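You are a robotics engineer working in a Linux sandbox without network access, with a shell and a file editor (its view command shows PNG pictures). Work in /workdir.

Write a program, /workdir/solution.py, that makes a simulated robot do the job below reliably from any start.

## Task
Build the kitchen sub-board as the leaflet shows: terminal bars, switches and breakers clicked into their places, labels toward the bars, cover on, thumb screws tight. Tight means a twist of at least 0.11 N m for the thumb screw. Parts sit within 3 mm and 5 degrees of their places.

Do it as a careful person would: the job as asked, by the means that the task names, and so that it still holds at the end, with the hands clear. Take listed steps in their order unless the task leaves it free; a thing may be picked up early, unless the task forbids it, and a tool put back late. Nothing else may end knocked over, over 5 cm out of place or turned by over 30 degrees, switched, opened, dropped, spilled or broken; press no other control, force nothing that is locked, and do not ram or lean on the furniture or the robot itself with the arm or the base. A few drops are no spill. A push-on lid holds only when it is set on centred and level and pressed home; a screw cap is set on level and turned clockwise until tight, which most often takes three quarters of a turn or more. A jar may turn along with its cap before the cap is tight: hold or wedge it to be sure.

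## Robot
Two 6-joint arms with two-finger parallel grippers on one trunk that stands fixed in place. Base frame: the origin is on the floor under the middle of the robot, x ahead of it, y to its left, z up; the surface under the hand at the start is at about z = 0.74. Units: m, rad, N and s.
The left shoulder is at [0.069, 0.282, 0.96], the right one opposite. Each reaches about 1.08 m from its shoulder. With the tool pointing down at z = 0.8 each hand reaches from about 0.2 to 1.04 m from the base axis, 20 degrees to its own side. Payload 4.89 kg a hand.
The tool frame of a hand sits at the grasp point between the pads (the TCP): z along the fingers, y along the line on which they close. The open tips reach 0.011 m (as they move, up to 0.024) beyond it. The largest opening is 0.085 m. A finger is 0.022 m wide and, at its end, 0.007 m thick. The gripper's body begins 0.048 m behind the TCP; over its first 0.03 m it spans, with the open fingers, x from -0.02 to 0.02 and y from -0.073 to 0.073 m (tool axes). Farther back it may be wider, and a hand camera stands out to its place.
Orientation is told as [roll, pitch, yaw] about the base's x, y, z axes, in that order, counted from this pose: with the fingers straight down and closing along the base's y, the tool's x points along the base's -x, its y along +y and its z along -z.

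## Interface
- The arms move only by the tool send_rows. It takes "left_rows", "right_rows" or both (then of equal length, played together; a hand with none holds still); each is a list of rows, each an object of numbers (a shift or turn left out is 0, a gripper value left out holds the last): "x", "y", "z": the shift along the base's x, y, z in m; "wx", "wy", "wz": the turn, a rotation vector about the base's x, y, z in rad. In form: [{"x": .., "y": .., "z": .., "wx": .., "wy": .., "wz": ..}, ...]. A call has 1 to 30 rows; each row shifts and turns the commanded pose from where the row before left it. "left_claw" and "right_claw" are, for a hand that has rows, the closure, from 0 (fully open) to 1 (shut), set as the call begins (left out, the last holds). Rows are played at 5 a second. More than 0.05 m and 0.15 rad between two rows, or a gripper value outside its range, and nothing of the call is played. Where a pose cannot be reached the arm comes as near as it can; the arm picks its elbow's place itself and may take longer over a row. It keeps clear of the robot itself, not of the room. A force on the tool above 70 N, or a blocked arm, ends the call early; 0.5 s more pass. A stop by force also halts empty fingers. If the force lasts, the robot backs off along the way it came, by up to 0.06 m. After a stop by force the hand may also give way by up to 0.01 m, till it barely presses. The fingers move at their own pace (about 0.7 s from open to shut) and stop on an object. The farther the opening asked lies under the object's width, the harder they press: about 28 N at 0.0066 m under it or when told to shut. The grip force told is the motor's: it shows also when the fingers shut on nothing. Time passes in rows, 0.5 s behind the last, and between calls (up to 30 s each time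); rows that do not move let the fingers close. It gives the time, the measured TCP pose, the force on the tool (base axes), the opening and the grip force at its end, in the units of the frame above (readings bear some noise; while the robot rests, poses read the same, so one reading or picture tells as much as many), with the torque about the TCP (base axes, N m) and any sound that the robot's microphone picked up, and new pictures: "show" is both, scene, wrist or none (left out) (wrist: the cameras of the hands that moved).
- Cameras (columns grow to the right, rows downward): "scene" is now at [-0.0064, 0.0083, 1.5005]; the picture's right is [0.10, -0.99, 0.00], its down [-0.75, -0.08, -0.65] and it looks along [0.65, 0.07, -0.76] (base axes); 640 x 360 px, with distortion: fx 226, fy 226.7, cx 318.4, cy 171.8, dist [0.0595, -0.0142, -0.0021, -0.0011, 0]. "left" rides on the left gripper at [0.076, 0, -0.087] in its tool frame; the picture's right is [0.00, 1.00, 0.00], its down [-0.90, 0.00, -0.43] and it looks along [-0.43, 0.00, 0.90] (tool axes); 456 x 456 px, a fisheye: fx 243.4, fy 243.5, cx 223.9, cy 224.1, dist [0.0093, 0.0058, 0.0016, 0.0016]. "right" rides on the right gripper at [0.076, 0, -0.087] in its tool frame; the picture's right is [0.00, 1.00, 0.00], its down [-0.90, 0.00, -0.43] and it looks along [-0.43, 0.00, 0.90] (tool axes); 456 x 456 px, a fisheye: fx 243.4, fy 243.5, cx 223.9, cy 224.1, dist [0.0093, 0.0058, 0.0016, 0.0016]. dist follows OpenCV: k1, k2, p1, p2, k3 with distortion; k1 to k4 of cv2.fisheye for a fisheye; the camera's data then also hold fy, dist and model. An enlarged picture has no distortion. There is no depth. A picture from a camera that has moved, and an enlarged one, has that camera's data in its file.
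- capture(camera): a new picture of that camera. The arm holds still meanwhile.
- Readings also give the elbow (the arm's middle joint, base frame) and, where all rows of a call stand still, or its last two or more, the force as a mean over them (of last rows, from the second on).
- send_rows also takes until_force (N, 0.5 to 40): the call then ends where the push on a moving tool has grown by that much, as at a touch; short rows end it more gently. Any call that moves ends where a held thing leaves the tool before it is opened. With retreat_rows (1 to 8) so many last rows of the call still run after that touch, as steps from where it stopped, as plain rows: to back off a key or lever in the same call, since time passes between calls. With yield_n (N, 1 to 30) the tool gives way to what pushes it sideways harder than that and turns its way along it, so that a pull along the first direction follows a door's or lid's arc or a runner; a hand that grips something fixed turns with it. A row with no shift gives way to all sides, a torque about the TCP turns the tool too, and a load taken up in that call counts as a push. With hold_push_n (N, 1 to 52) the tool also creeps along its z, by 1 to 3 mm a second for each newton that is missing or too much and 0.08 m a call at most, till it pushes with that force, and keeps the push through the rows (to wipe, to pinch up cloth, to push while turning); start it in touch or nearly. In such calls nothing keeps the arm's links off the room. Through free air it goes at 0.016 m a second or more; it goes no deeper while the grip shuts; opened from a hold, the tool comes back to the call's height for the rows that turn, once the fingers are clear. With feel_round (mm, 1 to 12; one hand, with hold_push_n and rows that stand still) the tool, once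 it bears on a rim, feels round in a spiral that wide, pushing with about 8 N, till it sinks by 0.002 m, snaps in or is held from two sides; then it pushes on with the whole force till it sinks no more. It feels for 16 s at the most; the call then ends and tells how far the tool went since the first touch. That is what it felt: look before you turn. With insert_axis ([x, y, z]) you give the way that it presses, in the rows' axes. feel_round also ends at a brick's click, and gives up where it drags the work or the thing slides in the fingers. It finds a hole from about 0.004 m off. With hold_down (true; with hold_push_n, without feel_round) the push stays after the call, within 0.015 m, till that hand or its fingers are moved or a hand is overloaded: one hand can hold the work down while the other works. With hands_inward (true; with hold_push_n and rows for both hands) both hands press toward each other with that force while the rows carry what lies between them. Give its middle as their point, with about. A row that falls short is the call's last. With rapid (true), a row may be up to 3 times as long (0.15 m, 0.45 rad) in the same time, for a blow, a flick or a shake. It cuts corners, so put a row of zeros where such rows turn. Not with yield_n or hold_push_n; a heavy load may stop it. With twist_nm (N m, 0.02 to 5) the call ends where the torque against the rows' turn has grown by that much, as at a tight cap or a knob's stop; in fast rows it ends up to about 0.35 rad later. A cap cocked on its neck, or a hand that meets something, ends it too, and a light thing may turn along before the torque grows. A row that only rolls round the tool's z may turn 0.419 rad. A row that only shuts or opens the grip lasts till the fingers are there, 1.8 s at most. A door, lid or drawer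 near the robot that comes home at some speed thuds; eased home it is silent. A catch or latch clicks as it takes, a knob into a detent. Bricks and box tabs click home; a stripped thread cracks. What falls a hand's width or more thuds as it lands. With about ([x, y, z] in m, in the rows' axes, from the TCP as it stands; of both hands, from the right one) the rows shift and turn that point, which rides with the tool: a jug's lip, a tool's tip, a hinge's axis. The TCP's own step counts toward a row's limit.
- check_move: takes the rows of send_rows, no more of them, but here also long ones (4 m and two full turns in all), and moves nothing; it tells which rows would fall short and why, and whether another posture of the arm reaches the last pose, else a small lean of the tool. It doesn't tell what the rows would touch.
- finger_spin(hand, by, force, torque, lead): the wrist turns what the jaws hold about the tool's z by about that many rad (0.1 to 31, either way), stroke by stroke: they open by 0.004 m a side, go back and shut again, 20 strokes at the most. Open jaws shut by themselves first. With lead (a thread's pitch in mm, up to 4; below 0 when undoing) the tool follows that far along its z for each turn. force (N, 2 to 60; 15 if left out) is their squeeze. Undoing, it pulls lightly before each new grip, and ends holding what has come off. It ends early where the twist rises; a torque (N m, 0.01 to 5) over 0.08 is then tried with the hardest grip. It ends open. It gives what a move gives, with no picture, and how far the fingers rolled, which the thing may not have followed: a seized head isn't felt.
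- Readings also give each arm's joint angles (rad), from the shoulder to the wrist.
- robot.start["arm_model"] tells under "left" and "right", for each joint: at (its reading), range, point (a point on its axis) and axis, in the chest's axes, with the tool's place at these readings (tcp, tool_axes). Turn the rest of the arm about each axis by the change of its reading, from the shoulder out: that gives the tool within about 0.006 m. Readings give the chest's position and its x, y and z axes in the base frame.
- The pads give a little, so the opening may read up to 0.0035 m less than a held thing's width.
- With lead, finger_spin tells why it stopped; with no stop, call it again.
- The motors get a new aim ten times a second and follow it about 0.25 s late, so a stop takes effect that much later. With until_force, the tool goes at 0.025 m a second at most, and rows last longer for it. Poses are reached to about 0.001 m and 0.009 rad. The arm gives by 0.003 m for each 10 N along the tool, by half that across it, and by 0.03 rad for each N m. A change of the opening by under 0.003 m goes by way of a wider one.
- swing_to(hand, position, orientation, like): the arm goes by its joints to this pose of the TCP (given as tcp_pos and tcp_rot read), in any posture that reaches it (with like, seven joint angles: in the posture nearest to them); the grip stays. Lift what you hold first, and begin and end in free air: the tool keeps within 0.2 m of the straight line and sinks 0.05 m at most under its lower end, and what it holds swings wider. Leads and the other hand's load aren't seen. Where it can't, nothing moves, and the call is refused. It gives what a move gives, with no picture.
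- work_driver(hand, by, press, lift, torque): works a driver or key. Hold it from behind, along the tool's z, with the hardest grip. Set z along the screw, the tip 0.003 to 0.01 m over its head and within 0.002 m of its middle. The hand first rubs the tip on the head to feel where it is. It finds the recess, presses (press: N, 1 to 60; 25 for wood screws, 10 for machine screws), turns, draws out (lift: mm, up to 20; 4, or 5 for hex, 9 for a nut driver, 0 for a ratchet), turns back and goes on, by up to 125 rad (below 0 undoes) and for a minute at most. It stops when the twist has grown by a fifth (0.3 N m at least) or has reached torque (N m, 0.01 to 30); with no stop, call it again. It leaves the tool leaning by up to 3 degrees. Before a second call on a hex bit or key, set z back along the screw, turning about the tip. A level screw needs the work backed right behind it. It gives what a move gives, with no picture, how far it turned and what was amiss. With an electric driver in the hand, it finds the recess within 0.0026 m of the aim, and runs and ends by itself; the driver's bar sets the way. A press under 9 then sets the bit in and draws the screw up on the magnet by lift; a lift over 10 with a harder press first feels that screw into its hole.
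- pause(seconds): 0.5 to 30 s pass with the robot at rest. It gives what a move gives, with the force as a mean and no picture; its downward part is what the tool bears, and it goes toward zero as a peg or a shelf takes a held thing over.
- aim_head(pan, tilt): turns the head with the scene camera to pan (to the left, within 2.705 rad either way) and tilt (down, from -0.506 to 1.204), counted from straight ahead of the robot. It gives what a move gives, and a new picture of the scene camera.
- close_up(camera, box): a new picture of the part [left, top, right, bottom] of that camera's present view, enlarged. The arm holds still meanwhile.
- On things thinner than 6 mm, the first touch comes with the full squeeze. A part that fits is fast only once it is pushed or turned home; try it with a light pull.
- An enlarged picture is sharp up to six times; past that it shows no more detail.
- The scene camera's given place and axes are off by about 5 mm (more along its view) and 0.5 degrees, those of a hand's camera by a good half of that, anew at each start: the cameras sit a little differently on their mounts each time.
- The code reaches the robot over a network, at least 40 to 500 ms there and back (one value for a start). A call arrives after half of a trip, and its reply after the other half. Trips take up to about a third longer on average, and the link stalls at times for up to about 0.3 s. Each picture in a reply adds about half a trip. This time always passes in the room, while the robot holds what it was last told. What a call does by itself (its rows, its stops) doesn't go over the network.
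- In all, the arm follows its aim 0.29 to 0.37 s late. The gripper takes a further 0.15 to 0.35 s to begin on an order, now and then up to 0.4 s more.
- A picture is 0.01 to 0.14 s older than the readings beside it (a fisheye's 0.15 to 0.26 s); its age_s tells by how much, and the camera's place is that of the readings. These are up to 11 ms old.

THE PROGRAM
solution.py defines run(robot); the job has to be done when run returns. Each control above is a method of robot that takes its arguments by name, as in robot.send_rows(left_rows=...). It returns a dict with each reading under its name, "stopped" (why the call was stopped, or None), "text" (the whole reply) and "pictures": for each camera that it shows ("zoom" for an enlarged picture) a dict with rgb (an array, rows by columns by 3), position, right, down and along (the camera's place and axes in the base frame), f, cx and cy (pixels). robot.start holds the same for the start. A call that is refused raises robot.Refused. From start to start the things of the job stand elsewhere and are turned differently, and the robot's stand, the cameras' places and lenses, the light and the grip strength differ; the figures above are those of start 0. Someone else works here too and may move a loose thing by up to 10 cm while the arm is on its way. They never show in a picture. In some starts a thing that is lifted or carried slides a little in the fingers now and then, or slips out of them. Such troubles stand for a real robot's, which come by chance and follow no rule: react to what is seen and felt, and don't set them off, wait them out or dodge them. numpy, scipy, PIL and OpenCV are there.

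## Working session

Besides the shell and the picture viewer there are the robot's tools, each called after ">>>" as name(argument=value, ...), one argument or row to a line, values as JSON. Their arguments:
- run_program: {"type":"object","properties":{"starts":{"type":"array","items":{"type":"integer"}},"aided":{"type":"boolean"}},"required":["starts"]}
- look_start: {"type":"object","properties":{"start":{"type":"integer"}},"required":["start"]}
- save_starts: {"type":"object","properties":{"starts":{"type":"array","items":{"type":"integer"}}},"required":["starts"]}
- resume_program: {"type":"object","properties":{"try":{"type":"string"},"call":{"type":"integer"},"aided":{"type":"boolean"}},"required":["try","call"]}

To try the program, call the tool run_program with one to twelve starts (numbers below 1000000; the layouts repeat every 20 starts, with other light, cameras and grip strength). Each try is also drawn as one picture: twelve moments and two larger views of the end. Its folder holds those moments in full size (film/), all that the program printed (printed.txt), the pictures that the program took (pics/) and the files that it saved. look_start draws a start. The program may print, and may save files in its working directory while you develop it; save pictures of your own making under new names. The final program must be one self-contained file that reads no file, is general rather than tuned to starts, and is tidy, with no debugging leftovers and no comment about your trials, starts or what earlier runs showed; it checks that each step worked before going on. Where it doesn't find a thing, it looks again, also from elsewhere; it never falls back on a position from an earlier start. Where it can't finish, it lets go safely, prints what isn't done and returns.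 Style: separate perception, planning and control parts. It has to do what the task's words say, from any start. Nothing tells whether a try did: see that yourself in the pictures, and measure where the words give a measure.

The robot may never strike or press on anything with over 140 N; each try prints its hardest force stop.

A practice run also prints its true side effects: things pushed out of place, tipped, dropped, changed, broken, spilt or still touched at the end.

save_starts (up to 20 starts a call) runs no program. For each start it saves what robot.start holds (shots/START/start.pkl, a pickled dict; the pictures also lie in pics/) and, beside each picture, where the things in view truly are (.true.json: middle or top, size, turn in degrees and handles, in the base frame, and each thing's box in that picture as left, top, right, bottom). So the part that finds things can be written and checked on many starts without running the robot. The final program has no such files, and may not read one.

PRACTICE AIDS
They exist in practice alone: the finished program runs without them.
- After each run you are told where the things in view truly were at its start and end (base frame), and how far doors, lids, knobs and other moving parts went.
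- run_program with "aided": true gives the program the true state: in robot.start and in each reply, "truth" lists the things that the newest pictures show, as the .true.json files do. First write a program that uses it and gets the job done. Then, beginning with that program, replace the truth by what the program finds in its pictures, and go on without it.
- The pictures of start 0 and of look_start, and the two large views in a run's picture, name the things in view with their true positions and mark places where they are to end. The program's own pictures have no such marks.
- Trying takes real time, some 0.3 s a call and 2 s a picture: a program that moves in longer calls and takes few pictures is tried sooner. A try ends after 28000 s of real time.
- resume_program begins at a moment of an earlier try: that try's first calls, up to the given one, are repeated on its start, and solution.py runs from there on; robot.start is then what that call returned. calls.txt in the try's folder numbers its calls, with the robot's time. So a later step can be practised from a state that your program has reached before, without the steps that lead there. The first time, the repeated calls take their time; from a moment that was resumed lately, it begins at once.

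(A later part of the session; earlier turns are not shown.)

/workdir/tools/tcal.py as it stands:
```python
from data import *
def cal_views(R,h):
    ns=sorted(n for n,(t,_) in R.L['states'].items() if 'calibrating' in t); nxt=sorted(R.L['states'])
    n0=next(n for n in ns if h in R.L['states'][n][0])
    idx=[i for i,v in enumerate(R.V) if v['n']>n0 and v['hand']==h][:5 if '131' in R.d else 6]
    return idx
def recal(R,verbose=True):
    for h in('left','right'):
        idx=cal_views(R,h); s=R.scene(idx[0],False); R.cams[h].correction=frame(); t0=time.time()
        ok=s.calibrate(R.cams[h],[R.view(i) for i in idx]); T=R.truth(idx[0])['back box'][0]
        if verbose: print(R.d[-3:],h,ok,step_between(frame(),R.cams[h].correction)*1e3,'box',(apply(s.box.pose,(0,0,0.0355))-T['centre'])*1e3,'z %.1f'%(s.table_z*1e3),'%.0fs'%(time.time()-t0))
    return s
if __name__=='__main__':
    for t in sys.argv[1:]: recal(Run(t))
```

```bash
cd /workdir && cat tools/ba.py tools/data.py tools/resume.py tools/build.py; cut -c1-230 runs/014_start205/log.txt | sed -n 1,140p
```

```text
"""bundle adjustment of the models' dimensions"""
from tcal import *
import scipy.sparse as sp, scipy.sparse.linalg as sl
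def kind(n): return 'sw' if 'switch' in n else 'br' if 'breaker' in n else 'bar' if 'bar' in n else 'screw' if 'screw' in n else n
def keys(k,shape,pts):
    """for each point a list of (key, direction)"""
    out=[[] for _ in pts]; on=np.zeros(len(pts),bool)
    for b,col in zip(shape.blocks,shape.colours):
        m=((pts>=b[:,0]-1e-7)&(pts<=b[:,1]+1e-7)).all(1)&((np.abs(pts[:,:,None]-b)<1e-7).sum((1,2))>=2)&~on; on|=m
        col='nose' if k in('sw','br') and abs(b[2,1]-b[2,0]-0.024)<0.002 else 'col' if col in('blue','green') else col
        for i in np.flatnonzero(m):
            for a in range(3):
                if (np.abs(pts[i,a]-b[a])<1e-7).any():
                    v=round(pts[i,a]*1e3,2); sym=a==0 or (a==1 and abs(b[1].sum())<1e-6) or (a==1 and k in('sw','br') and col=='white')
                    kk='swbr' if k in('sw','br') and a>0 else k
                    out[i].append(((kk,'xyz'[a],abs(v) if sym else v,'' if a==2 else col),np.eye(3)[a]*(np.sign(v) if sym else 1)))
    for (x,y,r,z0,z1),col in zip(shape.rods,shape.colours[len(shape.blocks):]):
        d=pts[:,:2]-(x,y); m=(np.abs(np.linalg.norm(d,axis=1)-r)<1e-7)&(pts[:,2]>z0-1e-7)&(pts[:,2]<z1+1e-7)&~on; on|=m; kk='swbr' if k in('sw','br') else k
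        for i in np.flatnonzero(m):
            out[i].append(((kk,'r',round(r*1e3,2),col),np.r_[d[i]/r,0]))
            if abs(x)>1e-6: out[i].append(((k,'cx',round(abs(x)*1e3,2),''),X*np.sign(x)))
            if abs(y)>1e-6: out[i].append(((kk,'cy',round(abs(y)*1e3,2),''),Y*np.sign(y)))
            for z in(z0,z1):
                if abs(pts[i,2]-z)<1e-7: out[i].append(((kk,'z',float(round(z*1e3-0.049,0)) if kk!='bar' else round(z*1e3,2),''),Z))
    return out
obs=[]; groups={}; camlist=[]
for tag in sys.argv[1:]:
    R=Run(tag); s0=recal(R,False); camlist+=[R.cams['left'],R.cams['right']]; T0={}
    for i in range(len(R.V)):
        for n,ts in R.truth(i).items():
            if n not in T0 or len(ts)>len(T0[n]): T0[n]=ts
    cal=cal_views(R,'left')+cal_views(R,'right'); touched=set(); first={}
    for i,r in enumerate(R.V):
        if r['hand']=='scene': continue
        if r['load']: touched.add(r['load'])
        s=R.scene(i); v=None
        for th in [s.box,*s.parts]:
            if th.name in touched or r['load']: continue
            if th is s.box:
                if i not in cal: continue
                pose=levelled(s0.box.pose,0.74)
            else:
                f=[x for x in r['fits'] if x[0]==th.name and x[2]>0.6]
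                if not f or (i<8 and kind(th.name)=='screw'): continue
                pose=f[-1][1]; ts=R.truth(i).get('thumb screw' if 'screw' in th.name else th.name)
                if not ts: continue
                t=min(ts,key=lambda t:np.linalg.norm(th.middle-t['centre']))
                if t['tilt']!=0 or t['foot_top_z'][0] not in(0.74,0.749) or np.linalg.norm(th.middle-t['centre'])>0.006: continue
                if first.setdefault(th.name,t['centre'])!=t['centre']: continue
                pose=levelled(pose,t['foot_top_z'][0])
            v=v or R.view(i)
            if not v.holds(apply(pose,th.shape.middle)): continue
            g=groups.setdefault((tag,th.name),dict(pose=pose,id=len(groups)))
            obs.append((s.sights([v],th)[0],th,g))
print(len(obs),len(groups))
P={}; delta={}
def pid(k): return P.setdefault(k,len(P))
cam0=[step_between(frame(),c.correction) for c in camlist]; nc=6*len(camlist); ng=3*len(groups)
for stage,width in enumerate((3,2,1.5,1.2,1,1)):
    O=[]
    for sg,th,g in obs:
        o=Outline(sg,th.shape,g['pose']); o.K=keys(kind(th.name),th.shape,o.points); o.base=o.points.copy()
        rows=[(i,pid(k),d) for i,ks in enumerate(o.K) for k,d in ks]
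        if not rows: continue
        o.I,o.J,o.D=map(np.array,zip(*rows)); O.append((o,th,g))
    dv=np.array([delta.get(k,0.) for k in P])
    def upd(o):
        o.points=o.base.copy(); np.add.at(o.points,o.I,o.D*dv[o.J,None])
    for o,th,g in O: upd(o); o.match(g['pose'],width)
    for it in range(3):
        N=nc+ng+len(P); H=np.zeros((N,N)); b=np.zeros(N); cnt=np.zeros(len(P))
        for o,th,g in O:
            upd(o); m=o.misses(g['pose']); q=o.rates(g['pose'],g['pose'][:3,3]); A=np.zeros((len(m),N)); c=6*[id(x) for x in camlist].index(id(o.view.camera))
            A[:,c:c+6]=q[:,6:]; A[:,nc+3*g['id']:nc+3*g['id']+3]=q[:,[0,1,5]]
            np.add.at(A,(o.I,nc+ng+o.J),((q[o.I,:3]@g['pose'][:3,:3])*o.D).sum(1))
            w=o.trust/(1+(m/(0.3*width))**2)**2/0.36; u=np.flatnonzero(np.abs(A).sum(0)); Au=A[:,u]; H[np.ix_(u,u)]+=(Au.T*w)@Au; b[u]+=(Au.T*w)@m; np.add.at(cnt,o.J,w[o.I]*0.36)
        pr=np.r_[np.tile([(4*MM)**-2]*3+[0.008**-2]*3,len(camlist)),np.full(ng,1.),np.full(len(P),(0.25*MM)**-2)]
        cur=np.r_[np.ravel([step_between(frame(),c.correction) for c in camlist]),np.zeros(ng),dv]
        st=-np.linalg.solve(H+np.diag(pr),b+pr*cur)
        for k,c in enumerate(camlist): c.correction=c.correction@nudge(frame(),st[6*k:6*k+6])
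        for g in groups.values(): x=st[nc+3*g['id']:][:3]; g['pose']=nudge(g['pose'],np.array([x[0],x[1],0,0,0,x[2]]))
        dv=dv+st[nc+ng:]
    delta=dict(zip(P,dv))
for c,c0 in zip(camlist,cam0): print('cam change',(step_between(frame(),c.correction)-c0)*1e3)
last=None
for k in sorted(P,key=lambda k:(k[0],k[1],k[3],k[2])):
    if cnt[P[k]]>25:
        if k[:2]!=last: print('\n%s %s:'%k[:2],end=' '); last=k[:2]
        print('%s%g>%.2f'%(k[3][:3]+' ' if k[3] else '',k[2],k[2]+delta[k]*1e3),end=', ')
import sys,glob,pickle,time
sys.path.insert(0,'/workdir/tools')
import core
from core import *
np.set_printoptions(precision=2,suppress=True,linewidth=170)
NAMES={'sub-board back box':'back box','sub-board cover':'cover','red main switch':'main switch','grey trip switch':'trip switch','purple hob breaker':'hob breaker','orange oven breaker':'oven breaker','teal socket breaker':'socket breaker','yellow light breaker':'light breaker','sub-board leaflet':'leaflet stand'}
def load(d):
    log,truth,start=pickle.load(open(d+'/log.pkl','rb'))
    cams={k:Camera() for k in('left','right','scene')}; views=[]
    for l in log:
        h=l['hand']; parts=[]
        if h!='scene':
            r=l['read']; parts=[(hand_shape(0.085),frame(Rotation.from_euler('xyz',r[h+'_tcp_rot']).as_matrix(),r[h+'_tcp_pos'])@DOWN)]
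        views.append(View(l['pic'],cams[h],parts))
    for c in cams.values(): c.balance([v for v in views if v.camera is c],0.74)
    import os
    if os.path.exists(d+'/cal.pkl'):
        for h,c in pickle.load(open(d+'/cal.pkl','rb')).items(): cams[h].correction=c
    T={}
    for t in truth:
        n=NAMES.get(t['name'],t['name'])
        if n=='thumb screw':
            n='first thumb screw' if 'first thumb screw' not in T or np.linalg.norm(np.subtract(T['first thumb screw']['centre'],t['centre']))<0.015 else 'second thumb screw'
        if n=='sub-board parts board': n='first board' if t['size'][2]>0.02 else 'second board'; t=dict(t,centre=[*t['centre'][:2],0.7445])
        T[n]=t
    if 'first board' in T:
        t=T['first board']; T['block']=dict(t,centre=apply(shift(*t['centre'][:2],0.74)@turn(Z*np.radians(t['yaw'])),screw_block().shape.middle))
    return views,cams,T
def everything(s): return [s.box,*s.stands,*s.boards,s.block,*s.parts]
def true_pose(th,t):
    R=turn(Z*np.radians(t['yaw']))
    return shift(*(np.array(t['centre'])-apply(R,th.shape.middle)))@R
def draw(view,things,img=None,col=(0,255,0),k=2):
    if img is None: img=cv2.resize(np.clip(view.rgb,0,255).astype(np.uint8),None,fx=k,fy=k,interpolation=cv2.INTER_CUBIC)
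    for th in things:
        if th.pose is None: continue
        o=Outline(Sight(view,[t for t in things if t is not th and t.pose is not None and 'board' not in t.name]),th.shape,th.pose)
        for p,pl in zip(view.project(apply(th.pose,o.points)),o.plain):
            x,y=np.round((p+0.5)*k-0.5).astype(int)
            if 0<=y<img.shape[0] and 0<=x<img.shape[1]: img[y,x]=col if pl else (255,0,255)
    return img
def labels(view,things,step=2):
    g=np.dstack(np.meshgrid(*(np.arange(0,n,step) for n in view.size))); D=np.full(g.shape[:2],np.inf); L=np.full(g.shape[:2],'table',object)
    for shape,pose,ok in [(s,p,False) for s,p in view.robot_parts]+things:
        c=view.project(apply(pose,shape.corners)); m=((g>=c.min(0))&(g<=c.max(0))).all(2)
        if not m.any(): continue
        d,p=view.cast(shape,pose,g[m])[:2]; near=d<D[m]; idx=tuple(i[near] for i in np.nonzero(m))
        D[idx]=d[near]; L[idx]=shape.colours[p[near]] if ok else 'x'
    return L
class Run:
    def __init__(self,tag):
        self.d=tag if '/' in str(tag) else sorted(glob.glob('/workdir/runs/*_start%s'%tag))[-1]
        self.L=pickle.load(open(self.d+'/log.pkl','rb')); self.V=self.L['views']; self.end=self.L['states'][max(self.L['states'])][1]
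        self.cams={h:Camera(*c) for h,c in self.end['cams'].items()}; self.cams['scene']=Camera(table=self.end['head'])
    def view(self,i):
        r=self.V[i]; S=r['stated']
        pic=dict(rgb=cv2.imdecode(r['png'],1),right=S[:3,0],down=S[:3,1],along=S[:3,2],position=S[:3,3],f=r['f'],cx=r['centre'][0]-PIXEL_OFFSET[0],cy=r['centre'][1]-PIXEL_OFFSET[1])
        return View(pic,self.cams[r['hand']],[] if r['tool'] is None else [(hand_shape(r['opening']),r['tool'])])
    def scene(self,i,after=True):
        r=self.V[i]; s=Scene(); s.table_z=self.end['table_z']; P=dict(r['before'])
        if after: P.update({n:p for n,p,*_ in r['fits']})
        for t in everything(s): t.pose=P.get(t.name)
        for p in s.parts:
            if p.name in r['fitted']: s.join(p)
        return s
    def truth(self,i): return {NAMES.get(k,k):v for k,v in self.V[i]['truth'].items()}
    def show(self,idx,k=1,cols=4,overlay=True):
        ims=[]
        for i in idx:
            v=self.view(i); s=self.scene(i); im=draw(v,[t for t in s.known() if 'stand' not in t.name] if overlay else [],k=k); im=cv2.resize(im,(456*k,456*k)) if im.shape[:2]!=(456*k,456*k) else im
            cv2.putText(im,str(i),(4,16),0,0.5,(255,255,0),1); ims.append(im)
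        cols=min(cols,len(ims)); ims+=[ims[0]*0]*(-len(ims)%cols)
        cv2.imwrite('/workdir/view/a.png',np.vstack([np.hstack(ims[j:j+cols]) for j in range(0,len(ims),cols)])[...,::-1])
"""resume.py RUN what [dev...] : builds a solution that resumes a logged run at the step whose tag holds `what`"""
import sys,pickle,glob,subprocess,numpy as np
tag,what=sys.argv[1:3]
d=sorted(glob.glob('/workdir/runs/%s*'%tag))[-1]; L=pickle.load(open(d+'/log.pkl','rb'))
n,(t,st)=next((n,v) for n,v in L['states'].items() if what in v[0])
def plain(x):
    if isinstance(x,np.ndarray): return x.tolist()
    if isinstance(x,dict): return {k:plain(v) for k,v in x.items()}
    if isinstance(x,(list,tuple)): return [plain(v) for v in x]
    return float(x) if isinstance(x,np.floating) else x
open('/workdir/dev/res.py','w').write('RESUME_N = %d\nRESUME = %r\n'%(n,pickle.dumps(plain(st)).hex()))
subprocess.run(['python','/workdir/tools/build.py','res','log',*sys.argv[3:]]); print(d,'call',n,t)
import glob,sys
"""build.py [dev files...] : joins src/*.py (and dev/<name>.py) into solution.py"""
parts=[open(f).read().strip('\n') for f in sorted(glob.glob('/workdir/src/*.py'))]
core='\n\n\n'.join(parts)+'\n'
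open('/workdir/tools/core.py','w').write(core)
extra=''.join('\n\n'+open(f'/workdir/dev/{n}.py').read() for n in sys.argv[1:] if n!='-')
if '-' not in sys.argv: open('/workdir/solution.py','w').write(core+extra)
compile(core+extra,'solution.py','exec')
 23    46   spot back box e0.73 c0.73 s1.0 [496.7 -0.3 776.3] y107.5 t0.3 | true d[-0.3 0.7 1.3] y107 t0 3s
 23    46   spot leaflet s e0.74 c0.74 s1.0 [961.2 43.9 873.2] y-79.6 t0.9 7s
 23    46   spot other sta e0.66 c0.66 s1.0 [1099.5 -409.8 875.2] y-0.2 t0.9 6s
 23    46   spot other sta e0.00 c0.00 s0.0 None 6s
 23    46   spot other sta e0.00 c0.00 s0.0 None 5s
 23    46   spot other sta e0.53 c0.53 s1.0 [606.8 495.8 874.8] y-106.1 t0.3 6s
 23    46 == calibrating the left camera
 35   106   cal True 6 [-0.4 0.8 0.5 -2.0 -1.1 4.4] [497.3 -1.3 775.2] y107.3 t0.0 | true d[0.3 -0.3 0.2] y107 t0
 35   106 == calibrating the right camera
 48   150   cal True 6 [-0.6 -0.9 1.6 -3.7 0.4 -2.0] [497.7 -1.0 774.0] y107.5 t0.0 | true d[0.7 0.0 -1.0] y107 t0
 48   150   spot blue term e0.73 c0.53 s1.0 [752.6 -57.4 754.8] y-6.9 t2.4 | true d[0.6 -0.4 2.8] y172 t0 5s
 50   169   spot blue term e0.89 c0.66 s1.0 [752.6 -57.1 752.9] y172.3 t0.3 | true d[0.6 -0.1 0.9] y172 t0 1s
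 50   169   see blue term v******* e0.74 c0.57 s1.0 [752.4 -57.1 754.3] y172.3 t1.1 | true d[0.4 -0.1 2.3] y172 t0
 50   169   spot green ter e0.57 c0.56 s1.0 [827.4 413.9 760.6] y124.7 t12.6 | true d[0.4 -2.1 2.6] y-55 t13 3s
 53   186   spot green ter e0.73 c0.71 s1.0 [827.9 414.7 757.4] y125.9 t14.2 | true d[0.9 -1.3 -0.6] y-55 t13 1s
 53   186   see green ter v****** e0.60 c0.61 s1.0 [827.1 414.3 760.0] y125.3 t14.2 | true d[0.1 -1.7 2.0] y-55 t13
 53   186   spot main swit e0.88 c0.66 s1.0 [752.9 -460.5 782.2] y9.0 t9.3 | true d[0.9 -0.5 -1.8] y9 t9 4s
 53   186   spot hob break e0.86 c0.76 s1.0 [594.6 -307.4 785.3] y-92.0 t0.1 | true d[0.6 -0.4 -1.7] y-92 t0 5s
 53   186   spot oven brea e0.81 c0.67 s1.0 [736.6 -250.0 785.2] y-91.9 t0.2 | true d[0.6 -1.0 -1.8] y-92 t0 5s
 53   186   spot socket br e0.84 c0.66 s1.0 [592.6 -369.2 785.4] y-92.1 t0.2 | true d[0.6 -0.2 -1.6] y-92 t0 3s
 53   186   spot light bre e0.87 c0.71 s1.0 [734.7 -311.8 785.6] y-91.8 t0.4 | true d[0.7 -0.8 -1.4] y-92 t0 6s
 53   186   spot cover e0.78 c0.79 s1.0 [588.1 402.9 776.5] y-109.0 t0.1 | true d[0.1 -0.1 0.5] y-109 t0 4s
 53   186   spot trip swit e0.78 c0.68 s1.0 [634.0 -423.6 785.4] y-106.4 t0.3 | true d[1.0 -0.6 -1.6] y-107 t0 4s
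 53   186   spot first thu e0.71 c0.77 s1.0 [613.6 180.3 753.7] y17.7 t1.6 | true d[0.6 -0.7 -0.3] y143 t0 2s
 53   186   spot second th e0.77 c0.68 s1.0 [859.3 334.3 753.2] y13.5 t4.3 | true d[0.3 -0.7 -0.8] y56 t0 2s
 53   186   spot first boa e0.96 c0.85 s0.7 [664.8 -309.2 742.2] y88.2 t0.2 2s
 53   186   spot second bo e0.00 c0.00 s0.0 None 3s
 53   186   spot second bo e0.88 c0.77 s0.3 [643.1 384.2 743.3] y71.0 t0.1 3s
 53   186   block e0.67 c0.62 s1.0 [748.1 412.1 757.0] y-108.9 t0.0
 53   186 == fitting the blue terminal bar
 53   186   plan right seat w14/28 tcp [0 0 27] z [0.00 0.00 -1.00] lean 0.02/0.00 roll -0.4/1.4 3s
 56   227     r 2 {'right_claw': 0.67} [752.1 -59.1 875.5] F [0 -0 -0] Tz 0.03 w28.1 g0  
 57   227   see blue term v24 e0.95 c0.67 s1.0 [752.3 -56.7 754.1] y172.4 t0.8 | true d[0.3 0.3 2.1] y172 t0
 59   229   see blue term v25 e0.91 c0.67 s1.0 [752.6 -56.6 752.7] y172.3 t0.4 | true d[0.6 0.4 0.7] y172 t0
 60   231     r 2 {'until_force': 4} [752.3 -58.1 794.3] F [0 0 1] Tz 0.00 w28.1 g0  
 61   234     r 6 {'until_force': 4} [752.6 -57.0 768.6] F [0 0 -1] Tz 0.01 w28.1 g0  
 62   236     r 3 {'right_claw': 1.0} [752.6 -57.1 768.6] F [0 -1 -0] Tz 0.00 w14.0 g22  
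 63   238     r 6 {'until_force': 8} [752.6 -57.1 793.8] F [-1 -1 -0] Tz -0.03 w14.0 g21  
 65   244   see blue term v26 e0.91 c0.61 s1.0 [458.2 -57.2 876.5] y-72.4 t0.1 | true d[0.2 -0.2 -0.5] y-73 t1
 65   244   held True [-0.1 0.3 0.4] [1 1 -1]
 66   244   see back box v27 e0.85 c0.77 s0.7 [497.4 -1.0 774.3] y107.6 t0.0 | true d[0.4 -0.0 -0.7] y107 t0
 68   251     r 18 {'until_force': 4} [457.5 -57.4 803.2] F [0 0 -1] Tz -0.02 w14.0 g21  
 69   251   see blue term v28 e0.93 c0.61 s1.0 [457.8 -58.4 786.5] y-72.3 t0.1 | true d[-0.2 -0.4 -0.5] y-73 t1
 69   251   held True [0.1 -0.0 -0.1] [2 1 -1]
 70   251   see back box v29 e0.89 c0.73 s0.3 [497.6 -1.3 774.3] y107.6 t0.0 | true d[0.6 -0.3 -0.7] y107 t0
 71   254     r 1 {'until_force': 4} [458.3 -57.7 803.0] F [-1 -0 0] Tz 0.00 w14.0 g21  
 72   256     r 7 {'until_force': 12.0} [457.5 -57.0 792.6] F [-2 2 2] Tz -0.04 w14.0 g21 7: F changed by as much as was asked; th snap
 73   258     r 6 {'until_force': 3} [457.5 -57.0 792.6] F [-0 -0 0] Tz -0.01 w14.0 g20 4: F changed by as much as was asked; th 
 73   258   push True [-0.7 0.7 0.8 1.2 1.7 0.9]
 74   259     r 2 {'right_claw': 0.78} [458.3 -57.4 792.7] F [0 0 0] Tz 0.01 w19.3 g0  
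 76   263     r 2 {'right_claw': 0.29} [457.4 -57.1 825.6] F [-1 -0 -1] Tz -0.01 w59.8 g0  
 77   263   see back box v30 e0.91 c0.74 s0.5 [497.5 -1.4 774.6] y107.5 t0.0 | true d[0.5 -0.4 -0.4] y107 t0
 77   263   see blue term v30 e0.88 c0.58 s1.0 [457.5 -57.9 776.2] y-72.5 t0.0 | true d[0.5 -0.9 -0.8] y-73 t0
 77   263   JOIN blue terminal bar [0.2 0.1 0.3 -1.3 -1.6 0.0]
 77   263 == fitting the green terminal bar
 77   263   plan left seat w14/28 tcp [0 0 29] z [0.00 0.00 -1.00] lean 0.25/0.00 roll -1.1/-0.7 2s
 80   279     l 2 {'left_claw': 0.67} [840.4 413.2 880.5] F [-0 -1 0] Tz 0.01 w28.2 g0  
 81   279   see green ter v31 e0.91 c0.66 s1.0 [826.8 415.1 759.5] y125.1 t14.1 | true d[-0.2 -0.9 1.5] y-55 t13
 83   281   see green ter v32 e0.95 c0.62 s1.0 [827.1 415.0 758.7] y125.2 t13.7 | true d[0.1 -1.0 0.7] y-55 t13
 84   283     l 2 {'until_force': 4} [837.0 413.4 798.4] F [0 0 0] Tz -0.01 w28.2 g0  
 85   285     l 6 {'until_force': 4} [831.5 413.9 774.5] F [-0 -0 -1] Tz 0.02 w28.2 g0  
 86   287     l 3 {'left_claw': 1.0} [831.5 413.9 774.7] F [-0 -0 1] Tz 0.01 w13.7 g20  
 87   289     l 6 {'until_force': 8} [831.4 414.8 799.6] F [0 0 -0] Tz -0.02 w13.7 g20  
 89   295   see green ter v33 e0.96 c0.60 s1.0 [433.1 21.6 876.2] y107.5 t0.0 | true d[0.1 -0.4 0.2] y-72 t0
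 89   295   held True [0.6 -0.7 0.4] [-1 3 1]
 90   295   see back box v34 e0.86 c0.78 s0.7 [497.0 -1.4 775.3] y107.3 t0.0 | true d[-0.0 -0.4 0.3] y107 t0
 92   303     l 18 {'until_force': 4} [433.3 21.2 804.7] F [0 0 -1] Tz 0.00 w13.7 g21  
 93   303   see green ter v35 e0.96 c0.63 s1.0 [432.6 21.4 788.5] y107.5 t0.0 | true d[-0.4 -0.6 0.5] y-72 t0
 93   303   held True [0.3 -0.0 -0.3] [1 2 1]
 94   303   see back box v36 e0.83 c0.74 s0.5 [496.9 -1.2 775.4] y107.4 t0.0 | true d[-0.1 -0.2 0.4] y107 t0
 95   305     l 1 {'until_force': 4} [433.3 21.2 804.7] F [-0 -0 -1] Tz 0.01 w13.7 g21  
 96   307     l 7 {'until_force': 12.0} [432.4 22.1 793.5] F [1 0 1] Tz 0.01 w13.7 g21 7: F changed by as much as was asked; th snap
 97   309     l 6 {'until_force': 3} [432.3 22.2 793.5] F [1 -0 -0] Tz 0.03 w13.7 g21 3: F changed by as much as was asked; th 
 97   309   push True [-0.5 0.5 0.1 0.7 -0.0 1.9]
 98   310     l 2 {'left_claw': 0.78} [432.3 22.2 793.6] F [0 -0 1] Tz -0.01 w19.3 g0  
100   314     l 2 {'left_claw': 0.29} [431.8 21.4 826.2] F [1 -0 0] Tz 0.02 w60.4 g0  
101   314   see back box v37 e0.82 c0.79 s0.6 [496.9 -1.3 775.2] y107.3 t0.1 | true d[-0.1 -0.3 0.2] y107 t0
101   314   see green ter v37 e0.80 c0.60 s1.0 [431.5 22.7 777.6] y107.3 t0.6 | true d[-0.5 -0.3 0.6] y-72 t0
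101   314   JOIN green terminal bar [0.3 0.5 1.1 11.0 2.8 0.4]
101   314 == fitting the main switch
101   314   plan right seat w45/59 tcp [0 0 69] z [0.00 0.00 -1.00] lean 0.16/0.00 roll 0.5/1.4 1s
104   326   see main swit v38 e0.96 c0.76 s1.0 [752.5 -460.0 780.9] y9.2 t9.0 | true d[0.5 -0.0 -3.1] y9 t9
106   328   see main swit v39 e0.99 c0.70 s1.0 [752.6 -460.1 780.6] y9.0 t8.9 | true d[0.6 -0.1 -3.4] y9 t9
107   331     r 2 {'until_force': 4} [753.6 -470.2 843.8] F [0 0 0] Tz 0.02 w59.8 g0  
108   333     r 7 {'until_force': 4} [751.5 -465.4 811.2] F [-0 0 1] Tz -0.01 w59.8 g0  
109   335     r 3 {'right_claw': 1.0} [751.4 -465.9 811.4] F [0 0 -0] Tz -0.01 w44.6 g20  
110   338     r 6 {'until_force': 8} [752.2 -465.8 836.4] F [0 1 -2] Tz 0.03 w44.6 g21  
112   344   see main swit v40 e0.97 c0.51 s0.9 [526.1 -50.5 901.4] y107.1 t0.0 | true d[0.1 -0.5 -2.6] y107 t0
112   344   held True [0.2 0.0 -0.3] [4 0 -0]
113   344   see back box v41 e0.77 c0.65 s0.5 [497.9 -0.9 774.6] y107.3 t0.0 | true d[0.9 0.1 -0.4] y107 t0
115   352     r 19 {'until_force': 4} [527.0 -48.8 842.5] F [-0 1 -2] Tz -0.02 w44.6 g20  
116   352   see main swit v42 e0.95 c0.58 s0.9 [526.6 -48.1 811.4] y107.0 t0.0 | true d[0.6 -0.1 -2.6] y107 t0
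116   352   held True [0.0 0.0 0.0] [-0 1 1]
117   352   see back box v43 e0.66 c0.62 s0.6 [497.5 -1.6 774.7] y107.5 t0.1 | true d[0.5 -0.6 -0.3] y107 t0
118   355     r 2 {'until_force': 4} [527.7 -50.1 841.9] F [0 0 -2] Tz -0.01 w44.6 g21  
119   358     r 7 {'until_force': 22.0} [527.4 -49.6 830.0] F [0 0 -1] Tz -0.04 w44.6 g21 7: F changed by as much as was asked; th snap
120   360     r 6 {'until_force': 5} [527.4 -49.9 830.1] F [0 0 -4] Tz -0.07 w44.6 g21 4: F changed by as much as was asked; th 
120   360   push True [-0.5 0.6 -2.3 1.1 0.8 0.4]
121   361     r 2 {'right_claw': 0.41} [526.9 -50.9 830.1] F [0 -0 0] Tz 0.00 w49.7 g0  
123   365     r 2 {'right_claw': 0.29} [528.4 -50.0 870.4] F [-0 0 -0] Tz 0.04 w60.4 g0  
124   365   see back box v44 e0.68 c0.65 s0.7 [497.6 -1.7 774.5] y107.5 t0.2 | true d[0.6 -0.7 -0.5] y107 t0
124   365   see main swit v44 e0.91 c0.64 s1.0 [527.2 -49.2 799.4] y107.6 t0.0 | true d[0.2 -0.2 -2.6] y108 t0
124   365   JOIN main switch [0.3 -0.1 -1.7 -4.5 -13.9 1.0]
124   365 == fitting the trip switch
124   365   plan right seat w45/59 tcp [0 0 69] z [0.00 0.00 -1.00] lean 0.01/0.00 roll -1.6/1.4 1s
128   384     r 2 {'right_claw': 0.31} [634.6 -421.8 882.8] F [-0 1 0] Tz 0.02 w58.3 g0  
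129   384   see trip swit v45 e0.91 c0.64 s1.0 [633.7 -423.7 783.9] y-106.5 t0.3 | true d[0.7 -0.7 -3.1] y-107 t0
131   386   see trip swit v46 e0.96 c0.66 s1.0 [634.0 -423.8 784.0] y-106.6 t0.2 | true d[1.0 -0.8 -3.0] y-107 t0
132   388     r 2 {'until_force': 4} [634.6 -423.6 847.3] F [-1 -0 -0] Tz -0.02 w58.3 g0  
133   391     r 7 {'until_force': 4} [634.9 -423.8 815.2] F [-0 -0 -1] Tz -0.01 w58.3 g0  
134   393     r 3 {'right_claw': 1.0} [635.0 -423.8 815.4] F [0 0 1] Tz -0.02 w44.9 g21  
135   395     r 6 {'until_force': 8} [634.1 -423.8 841.2] F [0 -1 -2] Tz -0.02 w44.9 g21  
139   410   see trip swit v47 e0.95 c0.57 s0.9 [515.8 -15.6 901.9] y107.3 t0.0 | true d[0.8 -0.6 -3.1] y107 t0
139   410   held True [-0.3 0.1 -0.4] [1 -5 3]
140   410   see back box v48 e0.76 c0.60 s0.7 [497.9 -1.6 774.5] y107.4 t0.1 | true d[0.9 -0.6 -0.5] y107 t0
142   419     r 19 {'until_force': 4} [514.7 -12.3 841.6] F [0 -0 -1] Tz 0.00 w44.9 g20  
143   419   see trip swit v49 e0.62 c0.38 s0.9 [515.1 -12.8 810.2] y107.1 t0.0 | true d[0.1 0.2 -2.8] y107 t0
143   419   held True [-0.1 -0.0 0.0] [1 -2 2]
144   419   see back box v50 e0.61 c0.61 s0.8 [497.8 -1.4 774.2] y107.3 t0.0 | true d[0.8 -0.4 -0.8] y107 t0
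145   424     r 2 {'until_force': 4} [516.3 -14.0 841.1] F [0 -0 -3] Tz 0.03 w44.9 g21  
146   426     r 7 {'until_force': 22.0} [515.9 -14.1 830.0] F [0 -1 -3] Tz 0.00 w44.9 g21 7: F changed by as much as was asked; th snap
147   428     r 6 {'until_force': 5} [515.9 -14.1 830.0] F [-2 -1 -2] Tz 0.02 w44.9 g21 5: F changed by as much as was asked; th 
147   428   push True [-0.9 0.4 -1.8 -3.7 0.8 -2.9]
148   430     r 2 {'right_claw': 0.41} [515.9 -14.1 830.0] F [0 0 0] Tz 0.01 w49.6 g0  
150   434     r 2 {'right_claw': 0.29} [516.2 -14.1 872.0] F [0 -0 0] Tz -0.02 w60.4 g0  
151   434   see back box v51 e0.73 c0.66 s0.8 [497.6 -1.2 774.5] y107.4 t0.1 | true d[0.6 -0.2 -0.5] y107 t0
151   434   see trip swit v51 e0.84 c0.59 s0.7 [516.1 -14.3 799.4] y107.5 t0.0 | true d[0.1 -0.3 -2.6] y107 t0
151   434   JOIN trip switch [0.1 0.1 -1.6 -0.5 -1.8 0.6]
151   434 == fitting the hob breaker
151   434   plan right seat w45/59 tcp [0 0 69] z [0.00 0.00 -1.00] lean 0.00/0.00 roll -1.6/1.3 3s
155   454     r 2 {'right_claw': 0.31} [595.2 -308.4 882.0] F [-0 0 -0] Tz -0.02 w58.4 g0  
156   454   see hob break v52 e0.93 c0.71 s1.0 [594.7 -307.1 784.0] y-92.0 t0.1 | true d[0.7 -0.1 -3.0] y-92 t0
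158   456   see hob break v53 e0.96 c0.70 s1.0 [594.7 -307.4 784.1] y-91.7 t0.1 | true d[0.7 -0.4 -2.9] y-92 t0
159   458     r 2 {'until_force': 4} [595.1 -308.1 847.1] F [-0 0 1] Tz 0.00 w58.4 g0  
160   461     r 7 {'until_force': 4} [596.2 -308.5 815.9] F [0 -0 0] Tz 0.01 w58.4 g0  
161   463     r 3 {'right_claw': 1.0} [596.2 -308.5 816.2] F [0 -0 0] Tz -0.02 w44.9 g21  
162   465     r 6 {'until_force': 8} [595.2 -308.0 841.4] F [1 -0 -1] Tz -0.02 w44.9 g21  
166   480   see hob break v54 e0.96 c0.67 s0.9 [508.0 9.2 902.7] y107.6 t0.6 | true d[-0.0 0.2 -3.3] y108 t0
166   480   held True [-0.2 -0.0 -0.1] [4 -0 -2]
167   480   see back box v55 e0.76 c0.61 s0.9 [497.7 -1.4 774.3] y107.4 t0.2 | true d[0.7 -0.4 -0.7] y107 t0
```

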